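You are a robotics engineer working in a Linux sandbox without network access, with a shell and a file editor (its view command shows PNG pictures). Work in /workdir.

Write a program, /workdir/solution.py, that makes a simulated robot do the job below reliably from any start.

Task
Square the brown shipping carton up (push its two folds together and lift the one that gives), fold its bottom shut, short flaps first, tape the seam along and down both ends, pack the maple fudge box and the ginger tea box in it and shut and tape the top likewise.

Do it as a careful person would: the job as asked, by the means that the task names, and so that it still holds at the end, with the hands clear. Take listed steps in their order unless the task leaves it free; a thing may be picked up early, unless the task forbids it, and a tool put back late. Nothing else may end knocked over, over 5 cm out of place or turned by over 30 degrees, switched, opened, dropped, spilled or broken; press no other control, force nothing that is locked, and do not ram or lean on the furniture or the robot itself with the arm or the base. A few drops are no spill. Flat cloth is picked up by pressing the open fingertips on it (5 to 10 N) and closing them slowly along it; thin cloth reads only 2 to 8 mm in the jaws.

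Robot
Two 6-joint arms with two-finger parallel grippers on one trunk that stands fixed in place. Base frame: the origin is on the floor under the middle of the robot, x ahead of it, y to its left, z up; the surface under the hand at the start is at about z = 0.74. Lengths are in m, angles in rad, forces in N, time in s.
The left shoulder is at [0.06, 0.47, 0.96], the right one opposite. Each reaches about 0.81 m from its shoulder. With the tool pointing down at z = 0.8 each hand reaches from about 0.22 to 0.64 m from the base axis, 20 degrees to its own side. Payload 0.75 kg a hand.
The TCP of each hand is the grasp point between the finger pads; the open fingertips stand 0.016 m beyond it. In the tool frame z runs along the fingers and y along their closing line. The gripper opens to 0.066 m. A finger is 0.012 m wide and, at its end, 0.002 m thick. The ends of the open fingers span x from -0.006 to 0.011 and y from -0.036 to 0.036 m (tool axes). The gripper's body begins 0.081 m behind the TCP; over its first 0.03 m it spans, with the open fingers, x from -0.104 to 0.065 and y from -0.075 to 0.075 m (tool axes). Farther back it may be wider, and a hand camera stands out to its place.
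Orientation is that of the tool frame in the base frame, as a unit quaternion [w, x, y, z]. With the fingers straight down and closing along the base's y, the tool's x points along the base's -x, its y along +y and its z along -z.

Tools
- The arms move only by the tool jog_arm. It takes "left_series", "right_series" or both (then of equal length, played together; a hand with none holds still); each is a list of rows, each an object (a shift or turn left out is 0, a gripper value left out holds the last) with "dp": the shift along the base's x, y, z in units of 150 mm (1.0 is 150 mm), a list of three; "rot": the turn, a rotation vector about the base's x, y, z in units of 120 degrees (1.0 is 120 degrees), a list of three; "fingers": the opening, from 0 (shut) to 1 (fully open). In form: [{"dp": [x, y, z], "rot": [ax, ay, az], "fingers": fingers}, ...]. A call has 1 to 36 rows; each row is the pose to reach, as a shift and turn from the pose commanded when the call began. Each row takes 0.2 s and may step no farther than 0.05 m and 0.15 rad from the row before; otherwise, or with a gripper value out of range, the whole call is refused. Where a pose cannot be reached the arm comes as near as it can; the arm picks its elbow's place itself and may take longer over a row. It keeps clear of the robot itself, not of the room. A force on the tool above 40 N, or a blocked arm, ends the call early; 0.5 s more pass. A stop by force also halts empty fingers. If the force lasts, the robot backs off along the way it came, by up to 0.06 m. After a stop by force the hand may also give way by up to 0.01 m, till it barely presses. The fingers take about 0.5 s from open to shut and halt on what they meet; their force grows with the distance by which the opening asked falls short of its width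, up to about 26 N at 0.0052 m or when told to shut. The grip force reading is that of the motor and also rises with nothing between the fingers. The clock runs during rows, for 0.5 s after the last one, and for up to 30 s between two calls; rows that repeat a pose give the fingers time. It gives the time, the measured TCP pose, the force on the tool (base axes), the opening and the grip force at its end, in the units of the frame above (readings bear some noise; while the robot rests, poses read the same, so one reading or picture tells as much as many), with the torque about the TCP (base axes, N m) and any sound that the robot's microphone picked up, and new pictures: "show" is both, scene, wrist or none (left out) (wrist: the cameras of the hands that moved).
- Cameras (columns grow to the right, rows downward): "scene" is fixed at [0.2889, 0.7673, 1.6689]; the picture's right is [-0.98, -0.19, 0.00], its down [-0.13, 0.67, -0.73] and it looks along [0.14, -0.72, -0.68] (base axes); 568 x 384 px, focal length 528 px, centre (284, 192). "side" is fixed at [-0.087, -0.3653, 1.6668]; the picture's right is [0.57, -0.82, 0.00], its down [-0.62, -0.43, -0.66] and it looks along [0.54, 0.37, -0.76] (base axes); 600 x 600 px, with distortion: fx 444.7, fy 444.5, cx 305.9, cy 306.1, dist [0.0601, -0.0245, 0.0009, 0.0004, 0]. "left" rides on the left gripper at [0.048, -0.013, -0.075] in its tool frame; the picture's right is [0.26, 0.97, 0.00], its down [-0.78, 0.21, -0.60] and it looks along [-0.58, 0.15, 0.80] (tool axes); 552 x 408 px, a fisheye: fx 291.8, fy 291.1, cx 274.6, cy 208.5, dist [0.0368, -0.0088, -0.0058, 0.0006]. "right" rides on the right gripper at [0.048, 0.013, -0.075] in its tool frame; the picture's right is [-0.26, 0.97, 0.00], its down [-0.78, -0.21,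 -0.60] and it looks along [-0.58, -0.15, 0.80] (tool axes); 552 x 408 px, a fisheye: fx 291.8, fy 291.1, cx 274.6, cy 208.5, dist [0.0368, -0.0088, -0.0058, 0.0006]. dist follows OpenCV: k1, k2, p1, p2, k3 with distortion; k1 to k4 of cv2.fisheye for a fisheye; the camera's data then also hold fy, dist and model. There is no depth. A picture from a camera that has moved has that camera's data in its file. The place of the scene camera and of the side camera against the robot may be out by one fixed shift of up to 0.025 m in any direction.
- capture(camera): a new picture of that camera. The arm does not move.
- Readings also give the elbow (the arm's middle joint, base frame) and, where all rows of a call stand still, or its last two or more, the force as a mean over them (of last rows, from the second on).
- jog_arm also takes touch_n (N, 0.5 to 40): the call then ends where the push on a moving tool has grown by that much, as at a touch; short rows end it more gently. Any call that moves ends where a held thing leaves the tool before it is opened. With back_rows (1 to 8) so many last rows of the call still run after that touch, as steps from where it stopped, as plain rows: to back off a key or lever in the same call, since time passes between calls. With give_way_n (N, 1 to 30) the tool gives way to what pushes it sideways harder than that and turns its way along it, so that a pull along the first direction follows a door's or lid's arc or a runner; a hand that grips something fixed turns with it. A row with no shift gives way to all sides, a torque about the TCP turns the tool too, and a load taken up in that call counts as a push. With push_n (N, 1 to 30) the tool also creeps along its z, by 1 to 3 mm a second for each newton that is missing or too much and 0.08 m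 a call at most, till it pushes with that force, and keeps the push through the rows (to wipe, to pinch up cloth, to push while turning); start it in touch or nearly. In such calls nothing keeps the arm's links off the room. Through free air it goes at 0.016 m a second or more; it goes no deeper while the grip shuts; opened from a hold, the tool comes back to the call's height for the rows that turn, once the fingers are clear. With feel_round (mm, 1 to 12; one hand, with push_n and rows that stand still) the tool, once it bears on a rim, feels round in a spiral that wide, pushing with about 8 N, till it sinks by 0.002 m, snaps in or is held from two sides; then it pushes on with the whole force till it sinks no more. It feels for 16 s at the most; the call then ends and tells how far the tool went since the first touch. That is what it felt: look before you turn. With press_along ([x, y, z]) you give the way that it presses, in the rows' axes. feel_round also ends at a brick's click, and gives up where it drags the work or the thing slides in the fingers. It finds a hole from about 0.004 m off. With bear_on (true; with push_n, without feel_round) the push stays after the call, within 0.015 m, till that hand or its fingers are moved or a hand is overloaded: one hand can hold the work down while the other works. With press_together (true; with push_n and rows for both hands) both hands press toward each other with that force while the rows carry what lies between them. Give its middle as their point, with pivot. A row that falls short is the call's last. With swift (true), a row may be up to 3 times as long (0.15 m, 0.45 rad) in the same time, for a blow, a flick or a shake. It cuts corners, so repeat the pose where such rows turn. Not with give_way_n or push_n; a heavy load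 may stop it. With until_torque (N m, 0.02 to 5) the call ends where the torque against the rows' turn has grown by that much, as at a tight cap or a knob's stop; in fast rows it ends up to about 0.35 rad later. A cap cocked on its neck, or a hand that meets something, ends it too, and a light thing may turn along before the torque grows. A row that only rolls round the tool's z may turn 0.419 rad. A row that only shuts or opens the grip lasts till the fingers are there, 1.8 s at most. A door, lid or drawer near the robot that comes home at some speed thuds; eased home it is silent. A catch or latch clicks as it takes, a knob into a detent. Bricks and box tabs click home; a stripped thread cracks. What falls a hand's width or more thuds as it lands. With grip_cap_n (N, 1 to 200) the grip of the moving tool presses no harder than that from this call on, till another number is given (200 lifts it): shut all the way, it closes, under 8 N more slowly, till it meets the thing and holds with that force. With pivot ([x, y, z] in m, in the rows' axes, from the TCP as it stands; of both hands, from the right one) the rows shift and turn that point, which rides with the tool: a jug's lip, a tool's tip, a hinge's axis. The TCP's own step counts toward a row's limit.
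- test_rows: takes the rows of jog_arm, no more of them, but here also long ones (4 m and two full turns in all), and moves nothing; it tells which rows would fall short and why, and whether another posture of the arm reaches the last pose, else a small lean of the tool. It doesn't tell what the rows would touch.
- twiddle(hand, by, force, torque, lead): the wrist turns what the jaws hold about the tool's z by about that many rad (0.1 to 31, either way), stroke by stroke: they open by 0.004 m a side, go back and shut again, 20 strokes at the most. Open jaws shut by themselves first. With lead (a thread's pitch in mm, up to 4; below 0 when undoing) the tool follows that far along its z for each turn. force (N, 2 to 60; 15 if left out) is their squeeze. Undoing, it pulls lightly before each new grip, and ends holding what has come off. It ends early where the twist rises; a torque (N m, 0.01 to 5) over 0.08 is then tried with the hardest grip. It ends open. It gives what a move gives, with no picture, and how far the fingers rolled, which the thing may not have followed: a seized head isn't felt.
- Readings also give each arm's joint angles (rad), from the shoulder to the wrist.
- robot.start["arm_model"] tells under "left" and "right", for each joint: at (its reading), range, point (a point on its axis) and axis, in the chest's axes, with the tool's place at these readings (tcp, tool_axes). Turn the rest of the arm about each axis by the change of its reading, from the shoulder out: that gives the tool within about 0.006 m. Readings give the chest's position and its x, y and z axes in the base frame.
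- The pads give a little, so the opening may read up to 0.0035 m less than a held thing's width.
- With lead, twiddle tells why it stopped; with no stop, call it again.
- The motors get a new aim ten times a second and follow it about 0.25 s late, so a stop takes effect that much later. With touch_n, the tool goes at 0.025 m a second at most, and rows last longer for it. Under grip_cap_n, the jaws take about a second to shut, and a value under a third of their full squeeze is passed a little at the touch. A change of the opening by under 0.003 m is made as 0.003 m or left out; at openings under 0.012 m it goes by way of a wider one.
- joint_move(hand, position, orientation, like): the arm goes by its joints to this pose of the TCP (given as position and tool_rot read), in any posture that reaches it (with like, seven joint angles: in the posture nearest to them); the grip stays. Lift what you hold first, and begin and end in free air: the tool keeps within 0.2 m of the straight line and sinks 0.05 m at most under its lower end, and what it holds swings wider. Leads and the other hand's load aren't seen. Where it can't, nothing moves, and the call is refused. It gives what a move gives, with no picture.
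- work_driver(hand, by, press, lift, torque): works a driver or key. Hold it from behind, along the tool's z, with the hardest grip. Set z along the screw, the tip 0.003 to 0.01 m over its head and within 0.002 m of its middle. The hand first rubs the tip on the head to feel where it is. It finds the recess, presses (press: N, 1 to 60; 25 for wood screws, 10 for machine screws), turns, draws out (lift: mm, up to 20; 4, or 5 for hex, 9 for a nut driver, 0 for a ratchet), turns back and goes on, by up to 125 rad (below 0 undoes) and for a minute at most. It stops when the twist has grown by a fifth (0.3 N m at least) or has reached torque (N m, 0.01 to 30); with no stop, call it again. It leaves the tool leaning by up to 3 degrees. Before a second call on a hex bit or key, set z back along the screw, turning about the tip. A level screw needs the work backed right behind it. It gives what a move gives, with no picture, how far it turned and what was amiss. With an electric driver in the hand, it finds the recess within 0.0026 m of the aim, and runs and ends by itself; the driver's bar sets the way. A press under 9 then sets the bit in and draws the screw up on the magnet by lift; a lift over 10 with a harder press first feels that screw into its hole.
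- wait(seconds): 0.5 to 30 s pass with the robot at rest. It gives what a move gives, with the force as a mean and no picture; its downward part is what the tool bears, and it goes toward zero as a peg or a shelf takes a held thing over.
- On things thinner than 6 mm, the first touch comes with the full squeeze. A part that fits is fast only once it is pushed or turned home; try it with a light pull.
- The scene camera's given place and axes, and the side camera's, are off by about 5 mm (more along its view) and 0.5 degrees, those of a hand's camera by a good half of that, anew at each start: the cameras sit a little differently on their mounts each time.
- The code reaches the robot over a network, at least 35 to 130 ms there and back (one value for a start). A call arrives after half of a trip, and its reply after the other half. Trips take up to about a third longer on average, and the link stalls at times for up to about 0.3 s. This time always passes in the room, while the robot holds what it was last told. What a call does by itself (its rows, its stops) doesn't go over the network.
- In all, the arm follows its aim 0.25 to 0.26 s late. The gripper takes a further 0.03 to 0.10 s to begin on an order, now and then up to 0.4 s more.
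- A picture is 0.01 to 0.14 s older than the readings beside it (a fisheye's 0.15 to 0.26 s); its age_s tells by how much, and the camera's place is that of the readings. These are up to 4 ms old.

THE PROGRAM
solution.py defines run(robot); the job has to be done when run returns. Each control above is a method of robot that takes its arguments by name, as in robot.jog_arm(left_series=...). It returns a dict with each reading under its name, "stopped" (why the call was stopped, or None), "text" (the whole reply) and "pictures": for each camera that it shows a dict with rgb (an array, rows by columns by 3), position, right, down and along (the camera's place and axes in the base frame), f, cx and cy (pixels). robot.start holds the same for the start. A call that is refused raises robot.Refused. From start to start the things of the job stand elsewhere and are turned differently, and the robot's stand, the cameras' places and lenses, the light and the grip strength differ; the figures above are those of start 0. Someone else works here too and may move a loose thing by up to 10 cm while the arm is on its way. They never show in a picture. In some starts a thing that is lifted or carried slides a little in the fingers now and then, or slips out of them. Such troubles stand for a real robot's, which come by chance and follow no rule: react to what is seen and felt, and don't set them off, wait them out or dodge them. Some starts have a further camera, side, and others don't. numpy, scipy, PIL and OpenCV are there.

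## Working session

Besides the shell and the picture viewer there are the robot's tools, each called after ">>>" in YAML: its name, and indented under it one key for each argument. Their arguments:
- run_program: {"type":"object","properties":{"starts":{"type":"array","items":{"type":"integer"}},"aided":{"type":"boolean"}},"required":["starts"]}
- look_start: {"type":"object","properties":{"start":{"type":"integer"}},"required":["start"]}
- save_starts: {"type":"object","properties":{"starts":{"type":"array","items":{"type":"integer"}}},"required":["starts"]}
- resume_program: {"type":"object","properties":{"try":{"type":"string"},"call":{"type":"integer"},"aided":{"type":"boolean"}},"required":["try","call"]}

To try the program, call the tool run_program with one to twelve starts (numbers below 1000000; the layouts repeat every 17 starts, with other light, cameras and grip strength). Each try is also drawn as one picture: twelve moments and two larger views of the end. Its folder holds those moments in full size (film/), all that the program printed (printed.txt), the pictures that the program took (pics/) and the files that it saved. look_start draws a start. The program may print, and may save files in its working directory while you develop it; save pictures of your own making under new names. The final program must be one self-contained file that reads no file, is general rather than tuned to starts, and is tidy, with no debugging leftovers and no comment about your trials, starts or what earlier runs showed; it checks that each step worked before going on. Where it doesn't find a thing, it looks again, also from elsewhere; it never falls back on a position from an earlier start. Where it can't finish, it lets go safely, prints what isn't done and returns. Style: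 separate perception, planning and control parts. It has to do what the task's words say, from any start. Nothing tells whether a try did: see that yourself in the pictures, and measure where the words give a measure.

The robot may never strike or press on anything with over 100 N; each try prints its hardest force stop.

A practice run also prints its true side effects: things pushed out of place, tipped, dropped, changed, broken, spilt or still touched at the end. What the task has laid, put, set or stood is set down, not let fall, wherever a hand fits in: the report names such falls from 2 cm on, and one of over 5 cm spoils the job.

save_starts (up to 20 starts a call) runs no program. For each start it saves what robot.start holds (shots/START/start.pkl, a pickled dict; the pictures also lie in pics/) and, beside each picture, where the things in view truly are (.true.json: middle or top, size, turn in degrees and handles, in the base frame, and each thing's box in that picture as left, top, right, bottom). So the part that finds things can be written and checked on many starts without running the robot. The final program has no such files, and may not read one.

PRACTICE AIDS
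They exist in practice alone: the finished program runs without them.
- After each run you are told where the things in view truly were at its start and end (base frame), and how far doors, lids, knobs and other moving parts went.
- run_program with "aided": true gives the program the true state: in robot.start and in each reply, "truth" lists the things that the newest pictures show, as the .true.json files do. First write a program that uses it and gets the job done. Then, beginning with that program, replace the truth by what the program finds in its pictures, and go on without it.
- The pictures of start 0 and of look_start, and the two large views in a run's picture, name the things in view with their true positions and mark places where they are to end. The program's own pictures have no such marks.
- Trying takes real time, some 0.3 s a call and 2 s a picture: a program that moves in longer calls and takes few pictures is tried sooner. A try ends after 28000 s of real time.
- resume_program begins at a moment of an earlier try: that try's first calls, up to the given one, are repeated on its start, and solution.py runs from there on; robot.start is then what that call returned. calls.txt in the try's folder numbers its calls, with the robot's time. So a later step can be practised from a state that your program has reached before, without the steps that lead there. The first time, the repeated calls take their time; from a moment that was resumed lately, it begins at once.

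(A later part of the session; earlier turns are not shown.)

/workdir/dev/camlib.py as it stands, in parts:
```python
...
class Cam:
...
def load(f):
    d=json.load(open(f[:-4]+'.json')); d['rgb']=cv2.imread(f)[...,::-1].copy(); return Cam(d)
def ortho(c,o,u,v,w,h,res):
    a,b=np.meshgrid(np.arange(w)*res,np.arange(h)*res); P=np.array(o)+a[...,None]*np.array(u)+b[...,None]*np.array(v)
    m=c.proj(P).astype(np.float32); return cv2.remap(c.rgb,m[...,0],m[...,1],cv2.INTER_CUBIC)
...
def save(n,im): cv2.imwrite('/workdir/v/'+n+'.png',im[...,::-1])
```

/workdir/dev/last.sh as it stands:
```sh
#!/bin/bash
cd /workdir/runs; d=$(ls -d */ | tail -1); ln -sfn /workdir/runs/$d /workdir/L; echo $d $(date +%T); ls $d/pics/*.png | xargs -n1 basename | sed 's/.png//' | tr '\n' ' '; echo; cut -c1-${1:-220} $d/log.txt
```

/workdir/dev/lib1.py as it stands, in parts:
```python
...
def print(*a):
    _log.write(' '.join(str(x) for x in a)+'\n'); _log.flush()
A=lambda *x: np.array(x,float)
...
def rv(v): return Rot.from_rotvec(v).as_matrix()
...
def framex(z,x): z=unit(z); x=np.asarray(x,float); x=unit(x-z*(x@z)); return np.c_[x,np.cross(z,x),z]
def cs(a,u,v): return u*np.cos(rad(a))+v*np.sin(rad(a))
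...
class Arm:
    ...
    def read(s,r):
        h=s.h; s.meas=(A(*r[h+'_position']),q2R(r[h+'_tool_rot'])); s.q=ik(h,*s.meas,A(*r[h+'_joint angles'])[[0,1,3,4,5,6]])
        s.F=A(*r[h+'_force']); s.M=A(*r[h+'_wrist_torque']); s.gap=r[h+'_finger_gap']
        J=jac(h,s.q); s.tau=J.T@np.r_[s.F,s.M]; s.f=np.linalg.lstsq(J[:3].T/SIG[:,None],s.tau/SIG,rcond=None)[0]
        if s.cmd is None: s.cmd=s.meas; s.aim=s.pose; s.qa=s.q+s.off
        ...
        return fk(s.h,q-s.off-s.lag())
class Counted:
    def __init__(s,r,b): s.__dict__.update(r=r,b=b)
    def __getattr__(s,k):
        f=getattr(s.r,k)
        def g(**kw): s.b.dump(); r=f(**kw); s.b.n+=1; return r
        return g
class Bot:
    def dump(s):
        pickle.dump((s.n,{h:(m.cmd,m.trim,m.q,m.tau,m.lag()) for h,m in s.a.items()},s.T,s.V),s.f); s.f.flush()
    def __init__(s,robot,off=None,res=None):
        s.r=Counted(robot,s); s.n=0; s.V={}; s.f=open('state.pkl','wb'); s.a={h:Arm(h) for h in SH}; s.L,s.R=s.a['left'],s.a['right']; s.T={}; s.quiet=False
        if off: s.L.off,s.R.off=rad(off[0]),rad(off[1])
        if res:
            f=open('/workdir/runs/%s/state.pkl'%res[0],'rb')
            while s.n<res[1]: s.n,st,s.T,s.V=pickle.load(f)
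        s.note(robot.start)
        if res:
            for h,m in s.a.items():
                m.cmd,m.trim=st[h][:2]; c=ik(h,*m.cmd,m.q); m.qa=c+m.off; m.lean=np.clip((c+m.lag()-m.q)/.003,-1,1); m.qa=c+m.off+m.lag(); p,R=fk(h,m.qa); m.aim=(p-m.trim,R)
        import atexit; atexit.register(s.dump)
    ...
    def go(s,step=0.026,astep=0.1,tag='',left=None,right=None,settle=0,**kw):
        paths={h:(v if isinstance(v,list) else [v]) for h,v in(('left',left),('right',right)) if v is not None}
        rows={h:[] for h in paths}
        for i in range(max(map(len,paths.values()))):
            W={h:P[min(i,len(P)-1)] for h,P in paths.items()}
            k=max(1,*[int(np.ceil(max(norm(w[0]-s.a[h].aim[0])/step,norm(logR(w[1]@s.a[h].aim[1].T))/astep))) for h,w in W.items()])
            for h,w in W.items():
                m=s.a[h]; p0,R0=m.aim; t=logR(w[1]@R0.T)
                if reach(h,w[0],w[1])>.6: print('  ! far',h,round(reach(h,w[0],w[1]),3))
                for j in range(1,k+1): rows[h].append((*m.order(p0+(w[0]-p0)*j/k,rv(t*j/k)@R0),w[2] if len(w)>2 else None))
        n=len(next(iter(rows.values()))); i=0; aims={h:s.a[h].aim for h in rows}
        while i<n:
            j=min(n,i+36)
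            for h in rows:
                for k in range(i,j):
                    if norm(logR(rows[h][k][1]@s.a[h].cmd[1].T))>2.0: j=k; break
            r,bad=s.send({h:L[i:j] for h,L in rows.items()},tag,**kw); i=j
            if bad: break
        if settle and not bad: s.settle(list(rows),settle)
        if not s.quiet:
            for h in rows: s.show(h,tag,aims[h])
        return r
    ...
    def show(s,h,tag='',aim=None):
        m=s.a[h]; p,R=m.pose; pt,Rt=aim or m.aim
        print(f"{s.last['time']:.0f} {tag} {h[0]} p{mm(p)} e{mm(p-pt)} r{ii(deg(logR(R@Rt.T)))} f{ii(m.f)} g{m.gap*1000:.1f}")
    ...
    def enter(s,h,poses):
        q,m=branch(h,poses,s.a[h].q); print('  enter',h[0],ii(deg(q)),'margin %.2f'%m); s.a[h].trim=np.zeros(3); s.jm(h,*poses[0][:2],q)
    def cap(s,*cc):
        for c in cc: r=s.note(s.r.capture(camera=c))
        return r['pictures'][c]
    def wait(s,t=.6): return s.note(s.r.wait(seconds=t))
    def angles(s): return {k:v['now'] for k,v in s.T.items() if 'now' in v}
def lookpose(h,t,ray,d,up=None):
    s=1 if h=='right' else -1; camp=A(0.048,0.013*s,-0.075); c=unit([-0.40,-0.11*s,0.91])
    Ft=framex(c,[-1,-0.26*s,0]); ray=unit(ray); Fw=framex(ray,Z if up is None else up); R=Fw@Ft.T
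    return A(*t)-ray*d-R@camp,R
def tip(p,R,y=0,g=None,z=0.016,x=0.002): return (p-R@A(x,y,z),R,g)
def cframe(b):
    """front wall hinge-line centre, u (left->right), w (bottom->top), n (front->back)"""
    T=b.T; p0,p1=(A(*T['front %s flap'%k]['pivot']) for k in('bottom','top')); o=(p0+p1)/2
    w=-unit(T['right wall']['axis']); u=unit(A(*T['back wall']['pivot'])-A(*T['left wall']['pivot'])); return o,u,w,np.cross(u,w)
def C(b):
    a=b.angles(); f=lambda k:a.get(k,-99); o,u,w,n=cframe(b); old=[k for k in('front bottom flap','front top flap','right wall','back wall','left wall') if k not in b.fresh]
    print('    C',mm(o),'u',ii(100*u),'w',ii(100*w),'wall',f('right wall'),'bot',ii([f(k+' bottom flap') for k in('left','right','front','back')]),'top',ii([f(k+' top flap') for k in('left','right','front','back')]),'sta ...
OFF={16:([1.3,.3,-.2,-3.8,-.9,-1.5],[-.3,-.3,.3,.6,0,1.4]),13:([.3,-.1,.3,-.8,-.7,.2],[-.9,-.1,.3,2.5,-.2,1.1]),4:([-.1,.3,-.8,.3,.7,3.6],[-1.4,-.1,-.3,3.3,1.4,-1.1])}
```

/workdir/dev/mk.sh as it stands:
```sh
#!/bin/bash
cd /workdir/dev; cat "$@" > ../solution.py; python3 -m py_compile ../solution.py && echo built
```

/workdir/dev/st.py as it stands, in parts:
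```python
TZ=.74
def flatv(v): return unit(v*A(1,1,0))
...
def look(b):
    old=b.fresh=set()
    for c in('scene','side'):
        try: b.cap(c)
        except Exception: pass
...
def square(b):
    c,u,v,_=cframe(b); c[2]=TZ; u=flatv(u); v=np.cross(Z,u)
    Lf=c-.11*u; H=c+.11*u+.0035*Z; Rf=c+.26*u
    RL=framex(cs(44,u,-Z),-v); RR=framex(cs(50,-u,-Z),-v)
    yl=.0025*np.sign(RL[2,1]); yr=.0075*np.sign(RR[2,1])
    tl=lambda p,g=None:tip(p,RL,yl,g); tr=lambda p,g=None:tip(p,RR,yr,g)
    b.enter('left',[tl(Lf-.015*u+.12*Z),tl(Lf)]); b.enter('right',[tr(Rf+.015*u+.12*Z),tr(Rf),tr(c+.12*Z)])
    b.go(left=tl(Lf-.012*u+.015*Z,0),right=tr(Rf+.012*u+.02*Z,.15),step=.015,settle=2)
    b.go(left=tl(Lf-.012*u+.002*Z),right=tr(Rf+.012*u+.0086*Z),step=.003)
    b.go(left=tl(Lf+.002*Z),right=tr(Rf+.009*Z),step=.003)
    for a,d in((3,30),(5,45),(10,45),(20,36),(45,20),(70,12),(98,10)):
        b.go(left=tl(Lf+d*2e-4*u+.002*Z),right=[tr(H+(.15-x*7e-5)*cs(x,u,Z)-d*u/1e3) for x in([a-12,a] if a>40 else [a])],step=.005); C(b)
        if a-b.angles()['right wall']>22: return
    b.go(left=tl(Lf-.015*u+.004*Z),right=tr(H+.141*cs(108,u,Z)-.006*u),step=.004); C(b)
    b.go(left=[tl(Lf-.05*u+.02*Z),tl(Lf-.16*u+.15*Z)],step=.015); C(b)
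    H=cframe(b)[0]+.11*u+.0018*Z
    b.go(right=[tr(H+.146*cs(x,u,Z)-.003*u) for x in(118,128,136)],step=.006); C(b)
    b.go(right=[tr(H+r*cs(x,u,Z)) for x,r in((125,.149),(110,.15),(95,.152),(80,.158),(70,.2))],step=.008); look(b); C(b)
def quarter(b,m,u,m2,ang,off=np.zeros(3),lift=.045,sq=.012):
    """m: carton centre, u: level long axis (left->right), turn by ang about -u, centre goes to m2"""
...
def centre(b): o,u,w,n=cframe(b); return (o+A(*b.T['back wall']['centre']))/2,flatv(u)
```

>>> run_program:
  starts: [4]
  aided: true

```text
start 4: the program ran to its end; ended at 54 s after 31 calls; force stops 5, the hardest at 59 N; side effects: parcel tray was pushed out of place; picture: runs/020_start4/film.png
truly, at the start (base frame, m): brown shipping carton middle [0.447, -0.125, 0.742], turned -91.0 degrees; maple fudge box middle [0.535, 0.16, 0.78], turned -136.0 degrees; brown shipping carton inside top [0.403, -0.124, 0.818], turned -91.0 degrees; ginger tea box middle [0.454, 0.244, 0.779], turned -136.0 degrees; treat tray middle [0.492, 0.204, 0.745], turned -136.0 degrees; brown shipping carton back bottom flap middle [0.355, -0.273, 0.751], turned to 0.0 degrees (shut 90.0, open 0.0); brown shipping carton front bottom flap middle [0.359, -0.123, 0.742], turned to 0.0 degrees (shut 90.0, open 0.0); brown shipping carton left bottom flap middle [0.363, -0.088, 0.748], turned to 0.0 degrees (shut 90.0, open 0.0); brown shipping carton right bottom flap middle [0.358, -0.308, 0.744], turned to -0.0 degrees (shut 90.0, open 0.0); brown shipping carton back wall middle [0.444, -0.275, 0.751], turned to 178.0 degrees (shut 90.0, open 0.0); brown shipping carton left wall middle [0.448, -0.09, 0.748], turned to 2.0 degrees (shut 90.0, open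 0.0); brown shipping carton right wall middle [0.443, -0.311, 0.744], turned to 2.0 degrees (shut 90.0, open 0.0); brown shipping carton left top flap middle [0.533, -0.092, 0.748], turned to 0.0 degrees (shut 90.0, open 0.0); brown shipping carton back top flap middle [0.532, -0.277, 0.751], turned to 0.0 degrees (shut 90.0, open 0.0); brown shipping carton front top flap middle [0.536, -0.128, 0.742], turned to 0.0 degrees (shut 90.0, open 0.0); brown shipping carton right top flap middle [0.528, -0.312, 0.744], turned to -0.0 degrees (shut 90.0, open 0.0)
truly, at the end (base frame, m): brown shipping carton middle [0.473, -0.078, 0.742], turned -94.0 degrees; maple fudge box middle [0.527, 0.33, 0.78], turned -140.0 degrees; brown shipping carton inside top [0.429, -0.075, 0.818], turned -94.0 degrees; ginger tea box middle [0.452, 0.419, 0.779], turned -140.0 degrees; brown shipping carton left wall middle [0.476, -0.043, 0.748], turned to 2.0 degrees (shut 90.0, open 0.0); brown shipping carton right wall middle [0.459, -0.263, 0.744], turned to 2.0 degrees (shut 90.0, open 0.0); brown shipping carton left bottom flap middle [0.391, -0.037, 0.748], turned to 0.0 degrees (shut 90.0, open 0.0); brown shipping carton right bottom flap middle [0.374, -0.257, 0.745], turned to 0.4 degrees (shut 90.0, open 0.0); brown shipping carton back wall middle [0.462, -0.228, 0.751], turned to 178.0 degrees (shut 90.0, open 0.0); brown shipping carton back bottom flap middle [0.373, -0.221, 0.751], turned to -0.0 degrees (shut 90.0, open 0.0); brown shipping carton front bottom flap middle [0.385, -0.072, 0.742], turned to 0.1 degrees (shut 90.0, open 0.0); brown shipping carton right top flap middle [0.544, -0.269, 0.744], turned to 0.0 degrees (shut 90.0, open 0.0); brown shipping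 carton left top flap middle [0.561, -0.05, 0.748], turned to -0.0 degrees (shut 90.0, open 0.0); brown shipping carton back top flap middle [0.55, -0.235, 0.751], turned to -0.0 degrees (shut 90.0, open 0.0); brown shipping carton front top flap middle [0.562, -0.085, 0.742], turned to 0.0 degrees (shut 90.0, open 0.0); red tape gun middle [0.466, -0.57, 0.769], turned -15.0 degrees
truly, parts that move: brown shipping carton back bottom flap turns from 90 (shut) to 0 (open) degrees: 0 at the start, 0 to 0 on the way, -0 at the end; brown shipping carton front bottom flap turns from 90 (shut) to 0 (open) degrees: 0 at the start, 0 to 0.1 on the way, 0.1 at the end; brown shipping carton left bottom flap turns from 90 (shut) to 0 (open) degrees: 0 at the start, 0 to 0 on the way, 0 at the end; brown shipping carton right bottom flap turns from 90 (shut) to 0 (open) degrees: -0 at the start, -0 to 0.4 on the way, 0.4 at the end; brown shipping carton back wall turns from 90 (shut) to 0 (open) degrees: 178 at the start, 178 to 178 on the way, 178 at the end; brown shipping carton left wall turns from 90 (shut) to 0 (open) degrees: 2 at the start, 2 to 2 on the way, 2 at the end; brown shipping carton right wall turns from 90 (shut) to 0 (open) degrees: 2 at the start, 2 to 2 on the way, 2 at the end; brown shipping carton left top flap turns from 90 (shut) to 0 (open) degrees: 0 at the start, 0 to 0 on the way, -0 at the end
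```

```bash
/workdir/dev/last.sh
```

```text
020_start4/ 12:52:42
000_left 000_right 000_scene 000_side 002_left 010_scene 011_side 033_scene 038_scene 039_side 
1 jm l p(328,148,980) e(-2,-2,0) r(0,0,0) f(2,-3,0) g66.1
{'name': 'treat tray', 'centre': [0.487, 0.377, 0.745], 'size': [0.21, 0.27, 0.011], 'yaw': -140.0, 'tilt': 0, 'foot_top_z': [0.74, 0.751]}
  enter l (38,40,78,55,45,3) margin 0.24
15 jm l p(450,11,867) e(-3,-1,-2) r(1,0,-1) f(-3,3,0) g26.6
  enter r (-11,21,111,44,65,-35) margin 0.55
17 jm r p(444,-417,868) e(1,0,1) r(0,0,0) f(0,0,2) g66.1
  !  stopped in row 1 (right hand): the force on the tool passed its limit at 59 N (the readings are from after the stop); the commanded pose is now the measured one
20  l p(453,9,764) e(0,-1,0) r(0,0,0) f(1,0,0) g0.0
20  r p(453,-410,785) e(11,3,17) r(0,-3,-1) f(-4,0,5) g9.0
  !  stopped in row 8 (right hand): the force on the tool passed its limit at 41 N (the readings are from after the stop); the commanded pose is now the measured one
22  l p(456,6,766) e(3,-3,15) r(0,-1,0) f(0,1,-1) g0.0
22  r p(459,-411,785) e(16,3,29) r(0,-5,-1) f(0,0,3) g9.0
25  l p(457,-7,766) e(5,-4,15) r(-1,-2,0) f(-3,3,4) g0.0
25  r p(452,-402,766) e(9,-1,10) r(0,-4,1) f(-15,-1,37) g9.0
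27  l p(459,-13,768) e(6,-4,17) r(-1,-2,0) f(-2,2,4) g0.0
27  r p(449,-384,758) e(6,-13,-1) r(0,-2,-2) f(1,-5,8) g9.4
    C (448,-117,746) u (-4,-100,-4) w (100,-3,0) wall 2.0 bot (0,0,0,0) top (0,0,0,0) 
29  l p(460,-15,768) e(8,-4,16) r(-1,-2,0) f(-1,3,3) g0.0
29  r p(446,-365,758) e(1,-9,-6) r(0,-1,-1) f(2,-3,1) g9.4
    C (450,-98,746) u (-5,-100,-4) w (100,-6,0) wall 2.0 bot (0,0,0,0) top (0,0,0,0) 
30  l p(458,-16,766) e(6,-5,15) r(-1,-2,0) f(-2,1,1) g0.0
30  r p(441,-358,767) e(-3,-4,-10) r(0,0,0) f(2,-1,-2) g9.0
    C (452,-91,742) u (-8,-100,0) w (100,-8,0) wall 2.0 bot (0,0,0,0) top (0,0,0,0) 
31  l p(457,-15,764) e(5,-5,13) r(-1,-2,0) f(2,-2,-2) g0.0
31  r p(441,-358,792) e(-4,-3,-10) r(0,-1,0) f(3,-1,-2) g9.0
    C (452,-91,742) u (-8,-100,0) w (100,-8,0) wall 2.0 bot (0,0,0,0) top (0,0,0,0) 
34  l p(458,-11,766) e(6,-4,15) r(-1,-2,0) f(3,-2,-2) g0.0
34  r p(440,-338,845) e(-4,-3,-10) r(0,0,0) f(0,1,-2) g9.0
    C (452,-91,742) u (-8,-100,0) w (100,-8,0) wall 2.0 bot (0,0,0,0) top (0,0,0,0) 
calls 20
  enter l (43,35,100,129,24,-15) margin -0.14
36 jm l p(457,14,869) e(0,0,-1) r(0,0,0) f(3,-2,-2) g0.0
  enter r (-5,16,139,106,53,-25) margin 0.40
38 jm r p(430,-346,869) e(1,0,0) r(0,0,0) f(2,0,-1) g9.0
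  !  stopped in row 8 (right hand): the force on the tool passed its limit at 47 N (the readings are from after the stop); the commanded pose is now the measured one
40  l p(480,0,791) e(26,31,41) r(-4,-1,2) f(4,-4,1) g65.0
40  r p(443,-337,784) e(10,-36,34) r(3,-1,-3) f(3,0,4) g64.6
  !  stopped in row 12 (right hand): the force on the tool passed its limit at 43 N (the readings are from after the stop); the commanded pose is now the measured one
43  l p(482,-20,795) e(30,28,45) r(-4,-2,3) f(1,0,3) g65.2
43  r p(453,-336,784) e(19,-51,34) r(3,-2,-6) f(-2,-1,4) g64.8
    C (474,-90,746) u (-8,-100,-4) w (100,-7,0) wall 2.0 bot (0,0,0,0) top (0,0,0,0) 
  !  stopped in row 9 (right hand): the force on the tool passed its limit at 43 N (the readings are from after the stop); the commanded pose is now the measured one
46  l p(477,-38,794) e(32,9,-73) r(-6,-46,3) f(0,0,2) g65.3
46  r p(456,-323,784) e(29,-39,-83) r(-4,-47,-7) f(-1,0,3) g65.2
    C (472,-78,746) u (-5,-100,-4) w (100,-5,0) wall 2.0 bot (0,0,0,0) top (0,0,0,0) 
  ! far left 0.608
50  l p(441,-45,889) e(2,3,9) r(1,-2,1) f(-3,3,0) g65.7
50  r p(421,-285,883) e(1,0,3) r(0,-1,0) f(-3,0,1) g65.9
    C (474,-78,742) u (-7,-100,0) w (100,-8,0) wall 2.0 bot (0,0,0,0) top (0,0,0,0) 
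  ! far left 0.608
  !  left hand out of reach, : row 4 (row 4: joint 2 at its end ; short by 0.005 m and 0.0 rad)
52  l p(440,-44,873) e(0,-18,5) r(1,-2,1) f(3,-2,-1) g65.7
52  r p(423,-285,873) e(5,22,4) r(0,-1,0) f(-2,0,1) g65.9
    C (474,-78,742) u (-7,-100,0) w (100,-8,0) wall 2.0 bot (0,0,0,0) top (0,0,0,0) 
54  l p(448,24,1003) e(4,0,15) r(-1,-2,0) f(1,-1,-1) g65.7
54  r p(418,-355,991) e(4,1,2) r(1,-1,0) f(0,0,-2) g65.9
    C (474,-78,742) u (-7,-100,0) w (100,-8,0) wall 2.0 bot (0,0,0,0) top (0,0,0,0) 
calls 31
```

```bash
cd /workdir/dev && cat > tops.py <<'E'
from camlib import *
import glob,os
T=[]
for s in range(17):
    out=None
    for n in('right','left','side','scene'):
        f=f'../shots/{s}/pics/000_{n}.png'
        if not os.path.exists(f): f=(glob.glob(f'../shots/{s}/pics/*{n}.png') or [None])[0]
        if not f: continue
        c=load(f); im=ortho(c,(1.0,.8,.74),(0,-1,0),(-1,0,0),450,225,.004)
        out=im if out is None else np.where(im.max(2,keepdims=True)>70,im,np.maximum(out,im*0))
    out=np.ascontiguousarray(out); o=out.copy(); o[::25]=255;o[:,::25]=255;o[:,200]=(255,0,0);o[150]=(255,0,0); out=cv2.addWeighted(out,.65,o,.35,0)
    cv2.putText(out,str(s),(3,16),0,.6,(0,255,255),2); T.append(out)
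T.append(T[0]*0)
save('a',np.vstack([np.hstack(T[i:i+3]) for i in range(0,18,3)]))
E
python3 tops.py
```

```text
(no output)
```

View /workdir/v/a.png

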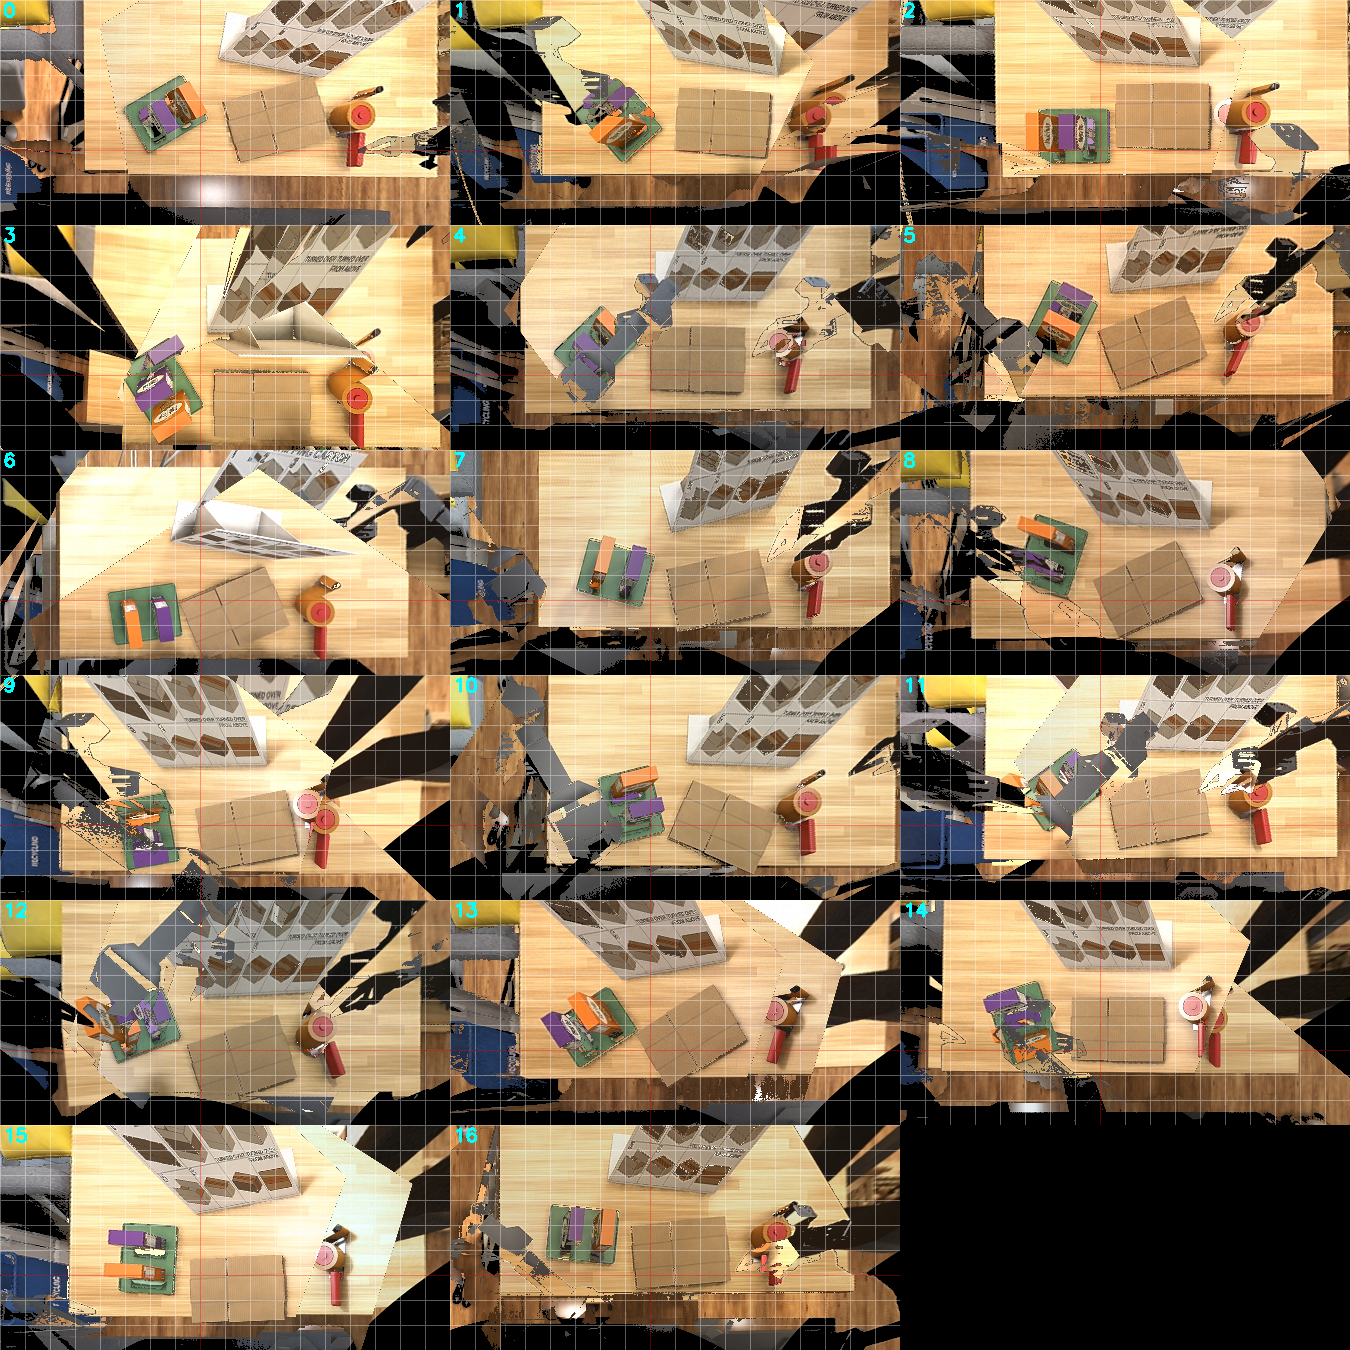

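```bash
cd /workdir/dev && cat > e15.py <<'E'
def run(robot):
    b=Bot(robot,OFF[13]); S=[]
    p=A(.42,.1,.9); R0=framex(Y,Z)
    b.enter('right',[(p,R0)]); b.enter('left',[lookpose('left',p-.08*Y,[.2,-.1,-1],.3,up=-Y)])
    for a,g in((0,1),(0,0),(90,0),(180,0)):
        b.go(right=[(p,rv(Y*rad(-11+a))@R0,g)]*4); b.wait(); pic=b.cap('left'); S.append((pic,b.L.meas,b.L.pose,b.R.pose))
    pickle.dump(S,open('id.pkl','wb'))
E
./mk.sh lib1.py st.py e15.py
```

```text
built
```

>>> run_program:
  starts: [13]
  aided: true

```text
start 13: the program ran to its end; ended at 22 s after 14 calls; force stops 0; side effects: none; picture: runs/021_start13/film.png
truly, at the start (base frame, m): maple fudge box middle [0.535, 0.144, 0.78], turned -147.0 degrees; brown shipping carton inside top [0.386, -0.143, 0.818], turned -59.0 degrees; ginger tea box middle [0.471, 0.242, 0.779], turned -147.0 degrees; brown shipping carton left bottom flap middle [0.334, -0.134, 0.748], turned to 0.0 degrees (shut 90.0, open 0.0); brown shipping carton front bottom flap middle [0.348, -0.166, 0.742], turned to 0.0 degrees (shut 90.0, open 0.0); brown shipping carton left wall middle [0.407, -0.09, 0.748], turned to 2.0 degrees (shut 90.0, open 0.0); brown shipping carton left top flap middle [0.48, -0.047, 0.748], turned to 0.0 degrees (shut 90.0, open 0.0); brown shipping carton back bottom flap middle [0.425, -0.295, 0.751], turned to 0.0 degrees (shut 90.0, open 0.0); brown shipping carton front top flap middle [0.501, -0.075, 0.742], turned to 0.0 degrees (shut 90.0, open 0.0); brown shipping carton back wall middle [0.502, -0.249, 0.751], turned to 178.0 degrees (shut 90.0, open 0.0); brown shipping carton right bottom flap middle [0.447, -0.323, 0.744], turned to -0.0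 degrees (shut 90.0, open 0.0)
truly, at the end (base frame, m): maple fudge box middle [0.535, 0.144, 0.78], turned -147.0 degrees; brown shipping carton inside top [0.386, -0.143, 0.818], turned -59.0 degrees; ginger tea box middle [0.471, 0.242, 0.779], turned -147.0 degrees; treat tray middle [0.501, 0.196, 0.745], turned -147.0 degrees; brown shipping carton left top flap middle [0.48, -0.047, 0.748], turned to 0.0 degrees (shut 90.0, open 0.0); brown shipping carton left wall middle [0.407, -0.09, 0.748], turned to 2.0 degrees (shut 90.0, open 0.0); brown shipping carton front top flap middle [0.501, -0.075, 0.742], turned to 0.0 degrees (shut 90.0, open 0.0); brown shipping carton left bottom flap middle [0.334, -0.134, 0.748], turned to 0.0 degrees (shut 90.0, open 0.0); brown shipping carton front bottom flap middle [0.348, -0.166, 0.742], turned to 0.0 degrees (shut 90.0, open 0.0); brown shipping carton back top flap middle [0.578, -0.203, 0.751], turned to 0.0 degrees (shut 90.0, open 0.0); brown shipping carton back wall middle [0.502, -0.249, 0.751], turned to 178.0 degrees (shut 90.0, open 0.0); brown shipping carton right top flap middle [0.593, -0.236, 0.744], turned to -0.0 degrees (shut 90.0, open 0.0); brown shipping carton back bottom flap middle [0.425, -0.295, 0.751], turned to 0.0 degrees (shut 90.0, open 0.0); brown shipping carton right wall middle [0.52, -0.279, 0.744], turned to 2.0 degrees (shut 90.0, open 0.0); carton leaflet middle [0.82, -0.102, 0.873], turned -80.0 degrees; brown shipping carton right bottom flap middle [0.447, -0.323, 0.744], turned to -0.0 degrees (shut 90.0, open 0.0)
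truly, parts that move: brown shipping carton left bottom flap turns from 90 (shut) to 0 (open) degrees: 0 at the start, 0 to 0 on the way, 0 at the end; brown shipping carton front bottom flap turns from 90 (shut) to 0 (open) degrees: 0 at the start, 0 to 0 on the way, 0 at the end; brown shipping carton left wall turns from 90 (shut) to 0 (open) degrees: 2 at the start, 2 to 2 on the way, 2 at the end; brown shipping carton left top flap turns from 90 (shut) to 0 (open) degrees: 0 at the start, 0 to 0 on the way, 0 at the end; brown shipping carton back bottom flap turns from 90 (shut) to 0 (open) degrees: 0 at the start, 0 to 0 on the way, 0 at the end; brown shipping carton front top flap turns from 90 (shut) to 0 (open) degrees: 0 at the start, 0 to 0 on the way, 0 at the end; brown shipping carton back wall turns from 90 (shut) to 0 (open) degrees: 178 at the start, 178 to 178 on the way, 178 at the end; brown shipping carton right bottom flap turns from 90 (shut) to 0 (open) degrees: -0 at the start, -0 to -0 on the way, -0 at the end
```

```bash
cd /workdir/dev; ./last.sh; cat > g1.py <<'E'
from camlib import *
import pickle
T=[]
for i,(pic,m,t,(p,R)) in enumerate(pickle.load(open('../L/id.pkl','rb'))):
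    c=Cam(pic); Q=t[1]@m[1].T; c.p=t[0]+Q@(c.p-m[0]); c.R=Q@c.R; v=R[:,0] if i==2 else R[:,1]
    im=ortho(c,p-.27*R[:,2]-.125*v,R[:,2],v,620,500,.0005); im=(255*(im/255.)**.6).astype(np.uint8)
    o=im.copy(); o[10::20]=(0,255,255); o[:,::20]=(0,255,255); o[50::100]=(255,0,0); o[:,40::100]=(255,0,0); T.append(cv2.addWeighted(im,.7,o,.3,0))
save('a',np.vstack([np.hstack(T[:2]),np.hstack(T[2:])]))
E
python3 g1.py
```

```text
021_start13/ 12:54:49
000_left 000_right 000_scene 000_side 006_left 010_left 014_left 017_left 
  enter r (46,55,73,122,56,42) margin 0.26
3 jm r p(421,99,898) e(1,-1,-2) r(0,0,0) f(-1,1,2) g65.9
  enter l (61,48,13,-24,128,-55) margin -0.05
6 jm l p(348,75,1074) e(-30,48,-34) r(0,0,-1) f(-3,3,-2) g65.9
8  r p(421,99,895) e(1,-1,-5) r(0,1,0) f(-1,0,1) g65.9
11  r p(421,98,894) e(1,-2,-6) r(-1,1,0) f(0,0,1) g0.0
16  r p(421,98,893) e(1,-2,-7) r(-1,1,-1) f(0,-2,1) g0.0
  !  right hand out of reach, : row 11 (row 11: joint 6 at its end ; short by 0.0 m and 0.087 rad)
20  r p(421,97,891) e(1,-3,-9) r(-1,-33,0) f(2,2,0) g0.0
```

View /workdir/v/a.png

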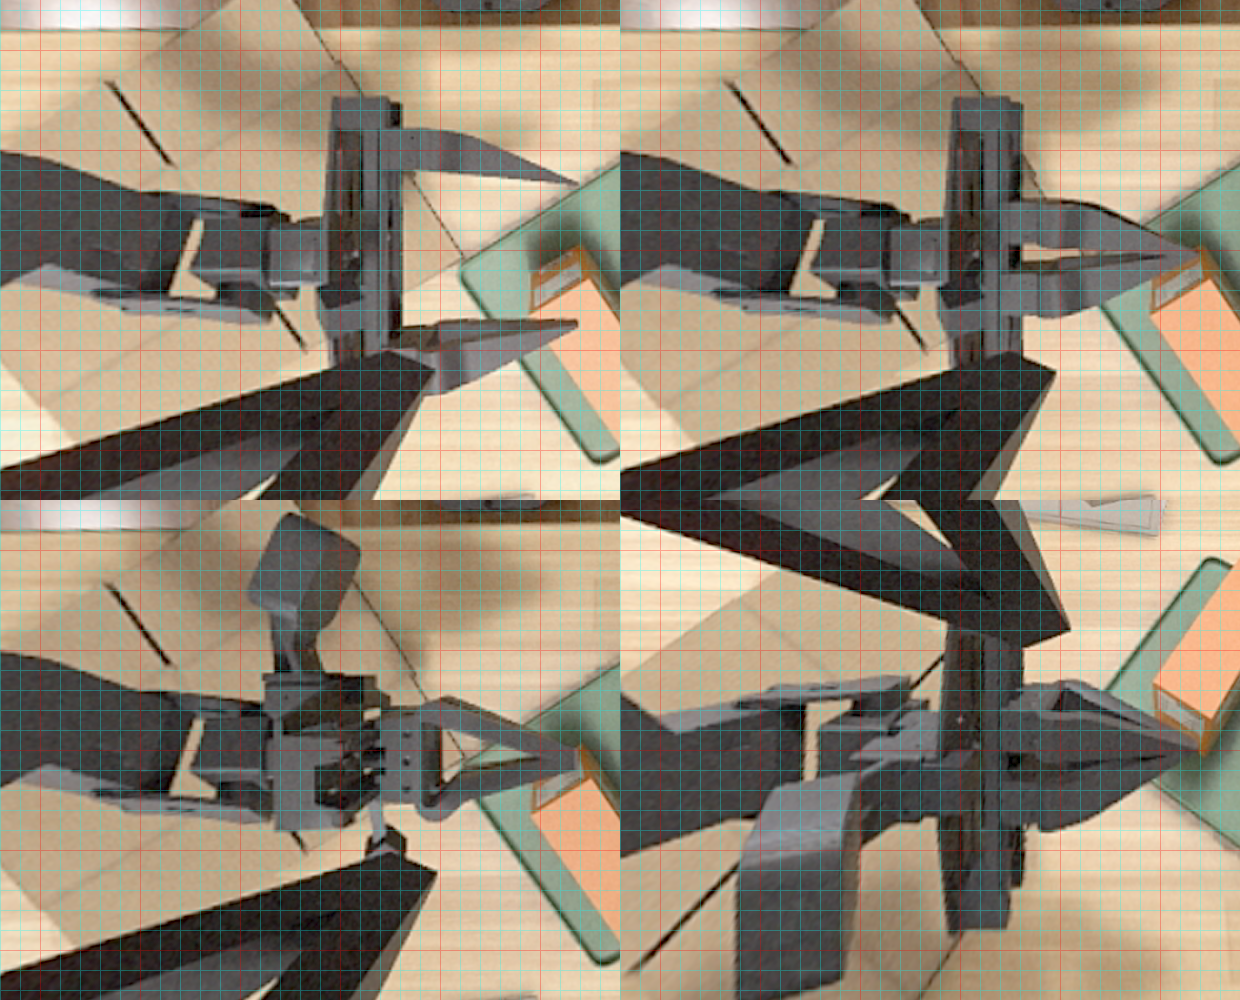

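```bash
cd /workdir/dev
python3 - <<'E'
s=open('lib1.py').read()
s=s.replace("            if bad: break\n","            if bad and s.strict: [s.show(h,tag,aims[h]) for h in rows]; s.cap('scene'); raise Stop()\n            if bad: break\n")
s=s.replace("class Counted:","class Stop(Exception): pass\ndef run(robot):\n    try: main(robot)\n    except Stop as e: print('STOP',e)\nclass Counted:").replace("s.n=0; s.V={};","s.n=0; s.strict=True; s.V={};")
open('lib1.py','w').write(s)
s=open('st.py').read()
s=s.replace("if a-b.angles()['right wall']>22: return","if a-b.angles()['right wall']>22: raise Stop('no give')")
s+='''def drag(b,goal):
    for i in range(3):
        c,u,v,_=cframe(b); c[2]=TZ; u=flatv(u); C(b)
        if norm(c-goal)<.012 and abs(u[0])<.04: return
        P=lambda c,u,z,g=1:tip(c+.06*u+(.012+z)*Z,framex(cs(65,-u,-Z),-u),g=g,x=-.004)
        b.enter('right',[P(c,u,.07),P(goal,-Y,0)]); b.go(right=P(c,u,.01),step=.015,settle=1); b.go(right=P(c,u,-.005),step=.004)
        b.go(right=P(goal,-Y,-.005),step=.008,astep=.04); b.go(right=P(goal,-Y,.07),step=.02)
'''
open('st.py','w').write(s)
E
cat > e14.py <<'E'
def main(robot):
    b=Bot(robot,OFF[4],('020_start4',9)); look(b)
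    drag(b,A(.43,-.07,TZ)); square(b); print('calls',b.n)
    m,u=centre(b); quarter(b,m,u,A(.41,-.04,TZ+.1255),90); print('calls',b.n)
E
./mk.sh lib1.py st.py e14.py; sed -n 5,11p ../runs/020_start4/calls.txt
```

```text
built
5 6.0 s jog_arm
6 10.5 s jog_arm
7 13.1 s jog_arm
8 13.1 s capture
9 13.2 s capture
10 15.0 s joint_move
11 17.0 s joint_move
```

>>> resume_program:
  try: "020_start4"
  call: 9
  aided: true

```text
start 4: the program ran to its end; ended at 98 s after 52 calls; force stops 0; side effects: parcel tray was pushed out of place; picture: runs/022_start4/film.png
truly, at the start (base frame, m): brown shipping carton middle [0.447, -0.125, 0.742], turned -91.0 degrees; maple fudge box middle [0.535, 0.16, 0.78], turned -136.0 degrees; brown shipping carton inside top [0.403, -0.124, 0.818], turned -91.0 degrees; ginger tea box middle [0.454, 0.244, 0.779], turned -136.0 degrees; treat tray middle [0.492, 0.204, 0.745], turned -136.0 degrees; brown shipping carton back bottom flap middle [0.355, -0.273, 0.751], turned to 0.0 degrees (shut 90.0, open 0.0); brown shipping carton front bottom flap middle [0.359, -0.123, 0.742], turned to 0.0 degrees (shut 90.0, open 0.0); brown shipping carton left bottom flap middle [0.363, -0.088, 0.748], turned to 0.0 degrees (shut 90.0, open 0.0); brown shipping carton right bottom flap middle [0.358, -0.308, 0.744], turned to -0.0 degrees (shut 90.0, open 0.0); brown shipping carton back wall middle [0.444, -0.275, 0.751], turned to 178.0 degrees (shut 90.0, open 0.0); brown shipping carton left wall middle [0.448, -0.09, 0.748], turned to 2.0 degrees (shut 90.0, open 0.0); brown shipping carton right wall middle [0.443, -0.311, 0.744], turned to 2.0 degrees (shut 90.0, open 0.0); brown shipping carton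 left top flap middle [0.533, -0.092, 0.748], turned to 0.0 degrees (shut 90.0, open 0.0); brown shipping carton back top flap middle [0.532, -0.277, 0.751], turned to 0.0 degrees (shut 90.0, open 0.0); brown shipping carton front top flap middle [0.536, -0.128, 0.742], turned to 0.0 degrees (shut 90.0, open 0.0); brown shipping carton right top flap middle [0.528, -0.312, 0.744], turned to -0.0 degrees (shut 90.0, open 0.0)
truly, at the end (base frame, m): brown shipping carton middle [0.441, -0.022, 0.742], turned -104.0 degrees; maple fudge box middle [0.527, 0.33, 0.78], turned -140.0 degrees; brown shipping carton inside top [0.398, -0.011, 0.818], turned -104.0 degrees; ginger tea box middle [0.452, 0.419, 0.779], turned -140.0 degrees; brown shipping carton left bottom flap middle [0.383, 0.094, 0.818], turned to 0.0 degrees (shut 90.0, open 0.0); brown shipping carton left wall middle [0.465, 0.072, 0.818], turned to 78.8 degrees (shut 90.0, open 0.0); brown shipping carton right wall middle [0.409, -0.144, 0.817], turned to 78.8 degrees (shut 90.0, open 0.0); brown shipping carton right top flap middle [0.492, -0.165, 0.817], turned to -0.0 degrees (shut 90.0, open 0.0); brown shipping carton back wall middle [0.434, -0.05, 0.893], turned to 101.2 degrees (shut 90.0, open 0.0); brown shipping carton right bottom flap middle [0.327, -0.123, 0.817], turned to 0.0 degrees (shut 90.0, open 0.0); brown shipping carton back bottom flap middle [0.348, -0.028, 0.893], turned to 0.0 degrees (shut 90.0, open 0.0); brown shipping carton back top flap middle [0.52, -0.072, 0.893], turned to 0.0 degrees (shut 90.0, open 0.0); brown shipping carton left top flap middle [0.547, 0.051, 0.818], turned to 0.0 degrees (shut 90.0, open 0.0); brown shipping carton front bottom flap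 middle [0.355, 0.0, 0.742], turned to 0.0 degrees (shut 90.0, open 0.0); brown shipping carton front top flap middle [0.527, -0.044, 0.742], turned to 0.2 degrees (shut 90.0, open 0.0); treat tray middle [0.487, 0.377, 0.745], turned -140.0 degrees
truly, parts that move: brown shipping carton back bottom flap turns from 90 (shut) to 0 (open) degrees: 0 at the start, 0 to 0 on the way, 0 at the end; brown shipping carton front bottom flap turns from 90 (shut) to 0 (open) degrees: 0 at the start, 0 to 0 on the way, 0 at the end; brown shipping carton left bottom flap turns from 90 (shut) to 0 (open) degrees: 0 at the start, 0 to 0 on the way, 0 at the end; brown shipping carton right bottom flap turns from 90 (shut) to 0 (open) degrees: -0 at the start, -0 to -0 on the way, 0 at the end; brown shipping carton back wall turns from 90 (shut) to 0 (open) degrees: 178 at the start, 45 to 178 on the way, 101.2 at the end; brown shipping carton left wall turns from 90 (shut) to 0 (open) degrees: 2 at the start, 2 to 135 on the way, 78.8 at the end; brown shipping carton right wall turns from 90 (shut) to 0 (open) degrees: 2 at the start, 2 to 135 on the way, 78.8 at the end; brown shipping carton left top flap turns from 90 (shut) to 0 (open) degrees: 0 at the start, 0 to 0 on the way, 0 at the end
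```

```bash
/workdir/dev/last.sh
```

```text
022_start4/ 13:02:24
012_side 013_scene 014_side 060_scene 061_side 071_scene 076_scene 077_side 
    C (448,-126,742) u (-2,-100,0) w (100,-3,0) wall 2.0 bot (0,0,0,0) top (0,0,0,0) 
  enter r (27,27,99,32,45,98) margin 0.54
15 jm r p(446,-189,838) e(0,-1,0) r(0,0,0) f(0,-1,2) g66.1
17  r p(446,-188,778) e(0,0,0) r(0,0,0) f(0,0,1) g66.1
19  r p(447,-187,768) e(1,1,5) r(0,0,0) f(-5,-5,12) g65.5
21  r p(438,-137,768) e(8,-4,5) r(0,0,-1) f(-2,-3,7) g66.1
22  r p(428,-132,837) e(-2,1,-1) r(0,0,0) f(1,2,-2) g66.1
    C (440,-76,742) u (-6,-100,0) w (100,-7,0) wall 2.0 bot (0,0,0,0) top (0,0,0,0) 
  enter r (34,29,96,30,43,108) margin 0.54
23 jm r p(437,-140,838) e(0,0,0) r(0,0,0) f(2,1,-1) g66.1
25  r p(435,-139,777) e(-2,1,-2) r(0,0,0) f(2,1,-1) g66.1
27  r p(435,-138,768) e(-1,1,5) r(0,0,0) f(-4,-5,10) g65.5
28  r p(436,-136,768) e(6,-3,5) r(1,-1,-1) f(0,-4,7) g65.7
29  r p(427,-131,837) e(-3,2,-2) r(0,0,0) f(1,0,-3) g66.1
    C (442,-74,742) u (-6,-100,0) w (100,-6,0) wall 2.0 bot (0,0,0,0) top (0,0,0,0) 
  enter r (34,30,95,29,43,108) margin 0.54
30 jm r p(437,-137,838) e(-1,0,0) r(0,0,0) f(1,0,-1) g66.1
31  r p(439,-138,779) e(1,-1,0) r(0,0,-1) f(0,0,2) g66.1
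33  r p(439,-137,768) e(2,0,5) r(0,0,-1) f(-4,-5,11) g65.7
34  r p(439,-136,769) e(9,-2,5) r(1,-1,-2) f(1,-2,8) g65.5
35  r p(428,-131,838) e(-2,2,0) r(0,0,0) f(1,1,-2) g66.1
  enter l (33,35,87,58,47,-7) margin 0.32
37 jm l p(447,65,868) e(-2,0,-2) r(1,0,-1) f(-3,2,0) g26.6
  enter r (-3,17,117,49,58,-32) margin 0.60
39 jm r p(426,-363,866) e(0,0,-1) r(0,0,0) f(3,0,-1) g66.1
43  l p(448,62,763) e(-1,0,-1) r(1,0,0) f(0,0,-2) g0.0
43  r p(425,-360,767) e(0,0,0) r(0,0,0) f(-2,0,2) g9.0
45  l p(449,61,753) e(0,-1,1) r(0,0,0) f(-3,2,3) g0.0
45  r p(426,-361,757) e(0,0,1) r(0,0,0) f(-5,-1,5) g8.6
46  l p(451,52,753) e(3,2,1) r(0,0,0) f(-2,2,1) g0.0
46  r p(429,-358,758) e(2,-9,1) r(0,0,-1) f(-7,-9,15) g9.0
48  l p(462,58,753) e(14,14,2) r(0,0,1) f(-4,11,5) g0.0
48  r p(433,-337,758) e(5,-19,-1) r(0,0,-2) f(-1,-8,-2) g7.7
    C (448,-63,742) u (-6,-100,0) w (100,-6,0) wall 2.0 bot (0,0,0,0) top (0,0,0,0) 
50  l p(468,62,753) e(20,21,2) r(0,-1,2) f(-5,15,7) g0.0
50  r p(436,-333,759) e(7,-30,-5) r(-1,0,-3) f(-3,-14,-2) g7.0
    C (454,-60,742) u (-7,-100,0) w (100,-7,0) wall 2.5 bot (0,0,0,0) top (0,0,0,0) 
51  l p(468,62,753) e(20,21,2) r(0,-1,2) f(-4,15,8) g0.0
51  r p(440,-332,774) e(11,-31,-3) r(-1,0,-4) f(1,-15,-1) g7.0
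    C (454,-60,742) u (-6,-100,0) w (100,-6,0) wall 8.0 bot (0,0,0,0) top (0,0,0,0) 
52  l p(468,62,753) e(20,19,2) r(1,0,2) f(1,8,2) g0.0
52  r p(436,-325,799) e(8,-23,-3) r(0,0,-3) f(1,-9,-1) g7.7
    C (454,-59,742) u (-7,-100,0) w (100,-7,0) wall 18.2 bot (0,0,0,0) top (0,0,0,0) 
55  l p(465,61,753) e(17,15,2) r(1,0,2) f(4,4,-1) g0.0
55  r p(434,-293,855) e(4,-10,0) r(0,0,-1) f(1,-5,0) g8.5
    C (450,-60,742) u (-8,-100,0) w (100,-8,0) wall 43.1 bot (0,0,0,0) top (0,0,0,0) 
59  l p(462,61,753) e(14,13,2) r(1,0,1) f(3,3,-3) g0.0
59  r p(438,-243,891) e(6,-7,4) r(0,0,-1) f(0,-3,3) g9.0
    C (450,-62,742) u (-9,-100,0) w (100,-8,0) wall 67.4 bot (0,0,0,0) top (0,0,0,0) 
62  l p(461,60,753) e(12,12,2) r(1,0,1) f(5,2,-3) g0.0
62  r p(444,-174,902) e(7,-5,9) r(1,-1,-1) f(-5,-4,11) g9.5
    C (450,-63,743) u (-8,-100,-1) w (100,-8,0) wall 96.1 bot (0,0,0,0) top (0,0,0,0) 
64  l p(461,77,753) e(12,12,0) r(1,0,2) f(6,0,-4) g0.0
64  r p(446,-150,898) e(8,-1,13) r(1,-1,-1) f(-2,-4,12) g10.1
    C (450,-64,745) u (-8,-100,-3) w (100,-8,0) wall 106.2 bot (0,0,0,0) top (0,0,0,0) 
68  l p(458,208,900) e(1,-1,0) r(1,0,0) f(4,-1,-2) g0.0
    C (446,-64,742) u (-5,-100,0) w (100,-6,0) wall 106.2 bot (0,0,0,0) top (0,0,0,0) 
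71  r p(450,-79,861) e(3,2,8) r(1,0,-1) f(-5,-5,10) g9.4
    C (450,-60,742) u (-7,-100,0) w (100,-7,0) wall 135.0 bot (0,0,0,0) top (0,0,0,0) 
77  r p(437,-258,938) e(0,0,-1) r(0,0,0) f(3,1,-2) g9.0
    C (446,-66,742) u (-7,-100,0) w (100,-7,0) wall 79.7 bot (0,0,0,0) top (0,0,0,0) 
calls 48
  enter l (34,18,112,110,28,1) margin 0.36
79 jm l p(454,102,939) e(-1,0,-1) r(0,0,0) f(3,-1,-2) g0.0
  enter r (13,3,135,108,39,-8) margin 0.50
81 jm r p(432,-260,941) e(1,-1,0) r(0,0,0) f(2,0,-2) g9.0
85  l p(452,57,821) e(0,0,0) r(0,0,0) f(-1,0,-2) g65.7
85  r p(433,-214,820) e(0,0,-1) r(0,0,0) f(-2,0,1) g65.5
87  l p(456,44,821) e(5,4,1) r(0,0,1) f(-2,5,2) g65.7
87  r p(437,-202,819) e(3,-5,-2) r(0,1,-1) f(-1,-2,0) g65.5
    C (462,-73,771) u (7,-96,27) w (100,8,0) wall 66.5 bot (0,0,0,0) top (0,0,0,0) 
90  l p(438,61,903) e(2,2,1) r(0,0,0) f(-3,3,2) g65.7
90  r p(422,-179,902) e(2,-1,0) r(0,0,-1) f(-2,-2,0) g65.5
    C (462,-30,765) u (-8,-97,21) w (100,-8,0) wall 65.2 bot (0,0,0,0) top (0,0,0,0) 
92  l p(426,84,880) e(5,6,-1) r(1,-1,0) f(-2,4,1) g65.7
92  r p(407,-161,881) e(2,-2,0) r(0,0,0) f(-4,-3,-1) g65.5
    C (436,-18,771) u (-28,-92,27) w (95,-30,0) wall 60.2 bot (0,0,0,0) top (0,0,0,0) 
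95  l p(422,102,868) e(0,1,-1) r(1,0,0) f(4,-3,-2) g65.7
95  r p(404,-179,869) e(1,1,1) r(0,0,0) f(4,1,-2) g65.5
    C (441,-22,742) u (-25,-97,0) w (97,-25,0) wall 78.8 bot (0,0,0,0) top (0,0,0,0) 
97  l p(427,152,988) e(1,2,-1) r(1,0,-1) f(1,0,-1) g65.7
97  r p(401,-230,990) e(2,1,1) r(0,0,0) f(1,0,-1) g65.5
    C (441,-22,742) u (-25,-97,0) w (97,-25,0) wall 78.8 bot (0,0,0,0) top (0,0,0,0) 
calls 61
```

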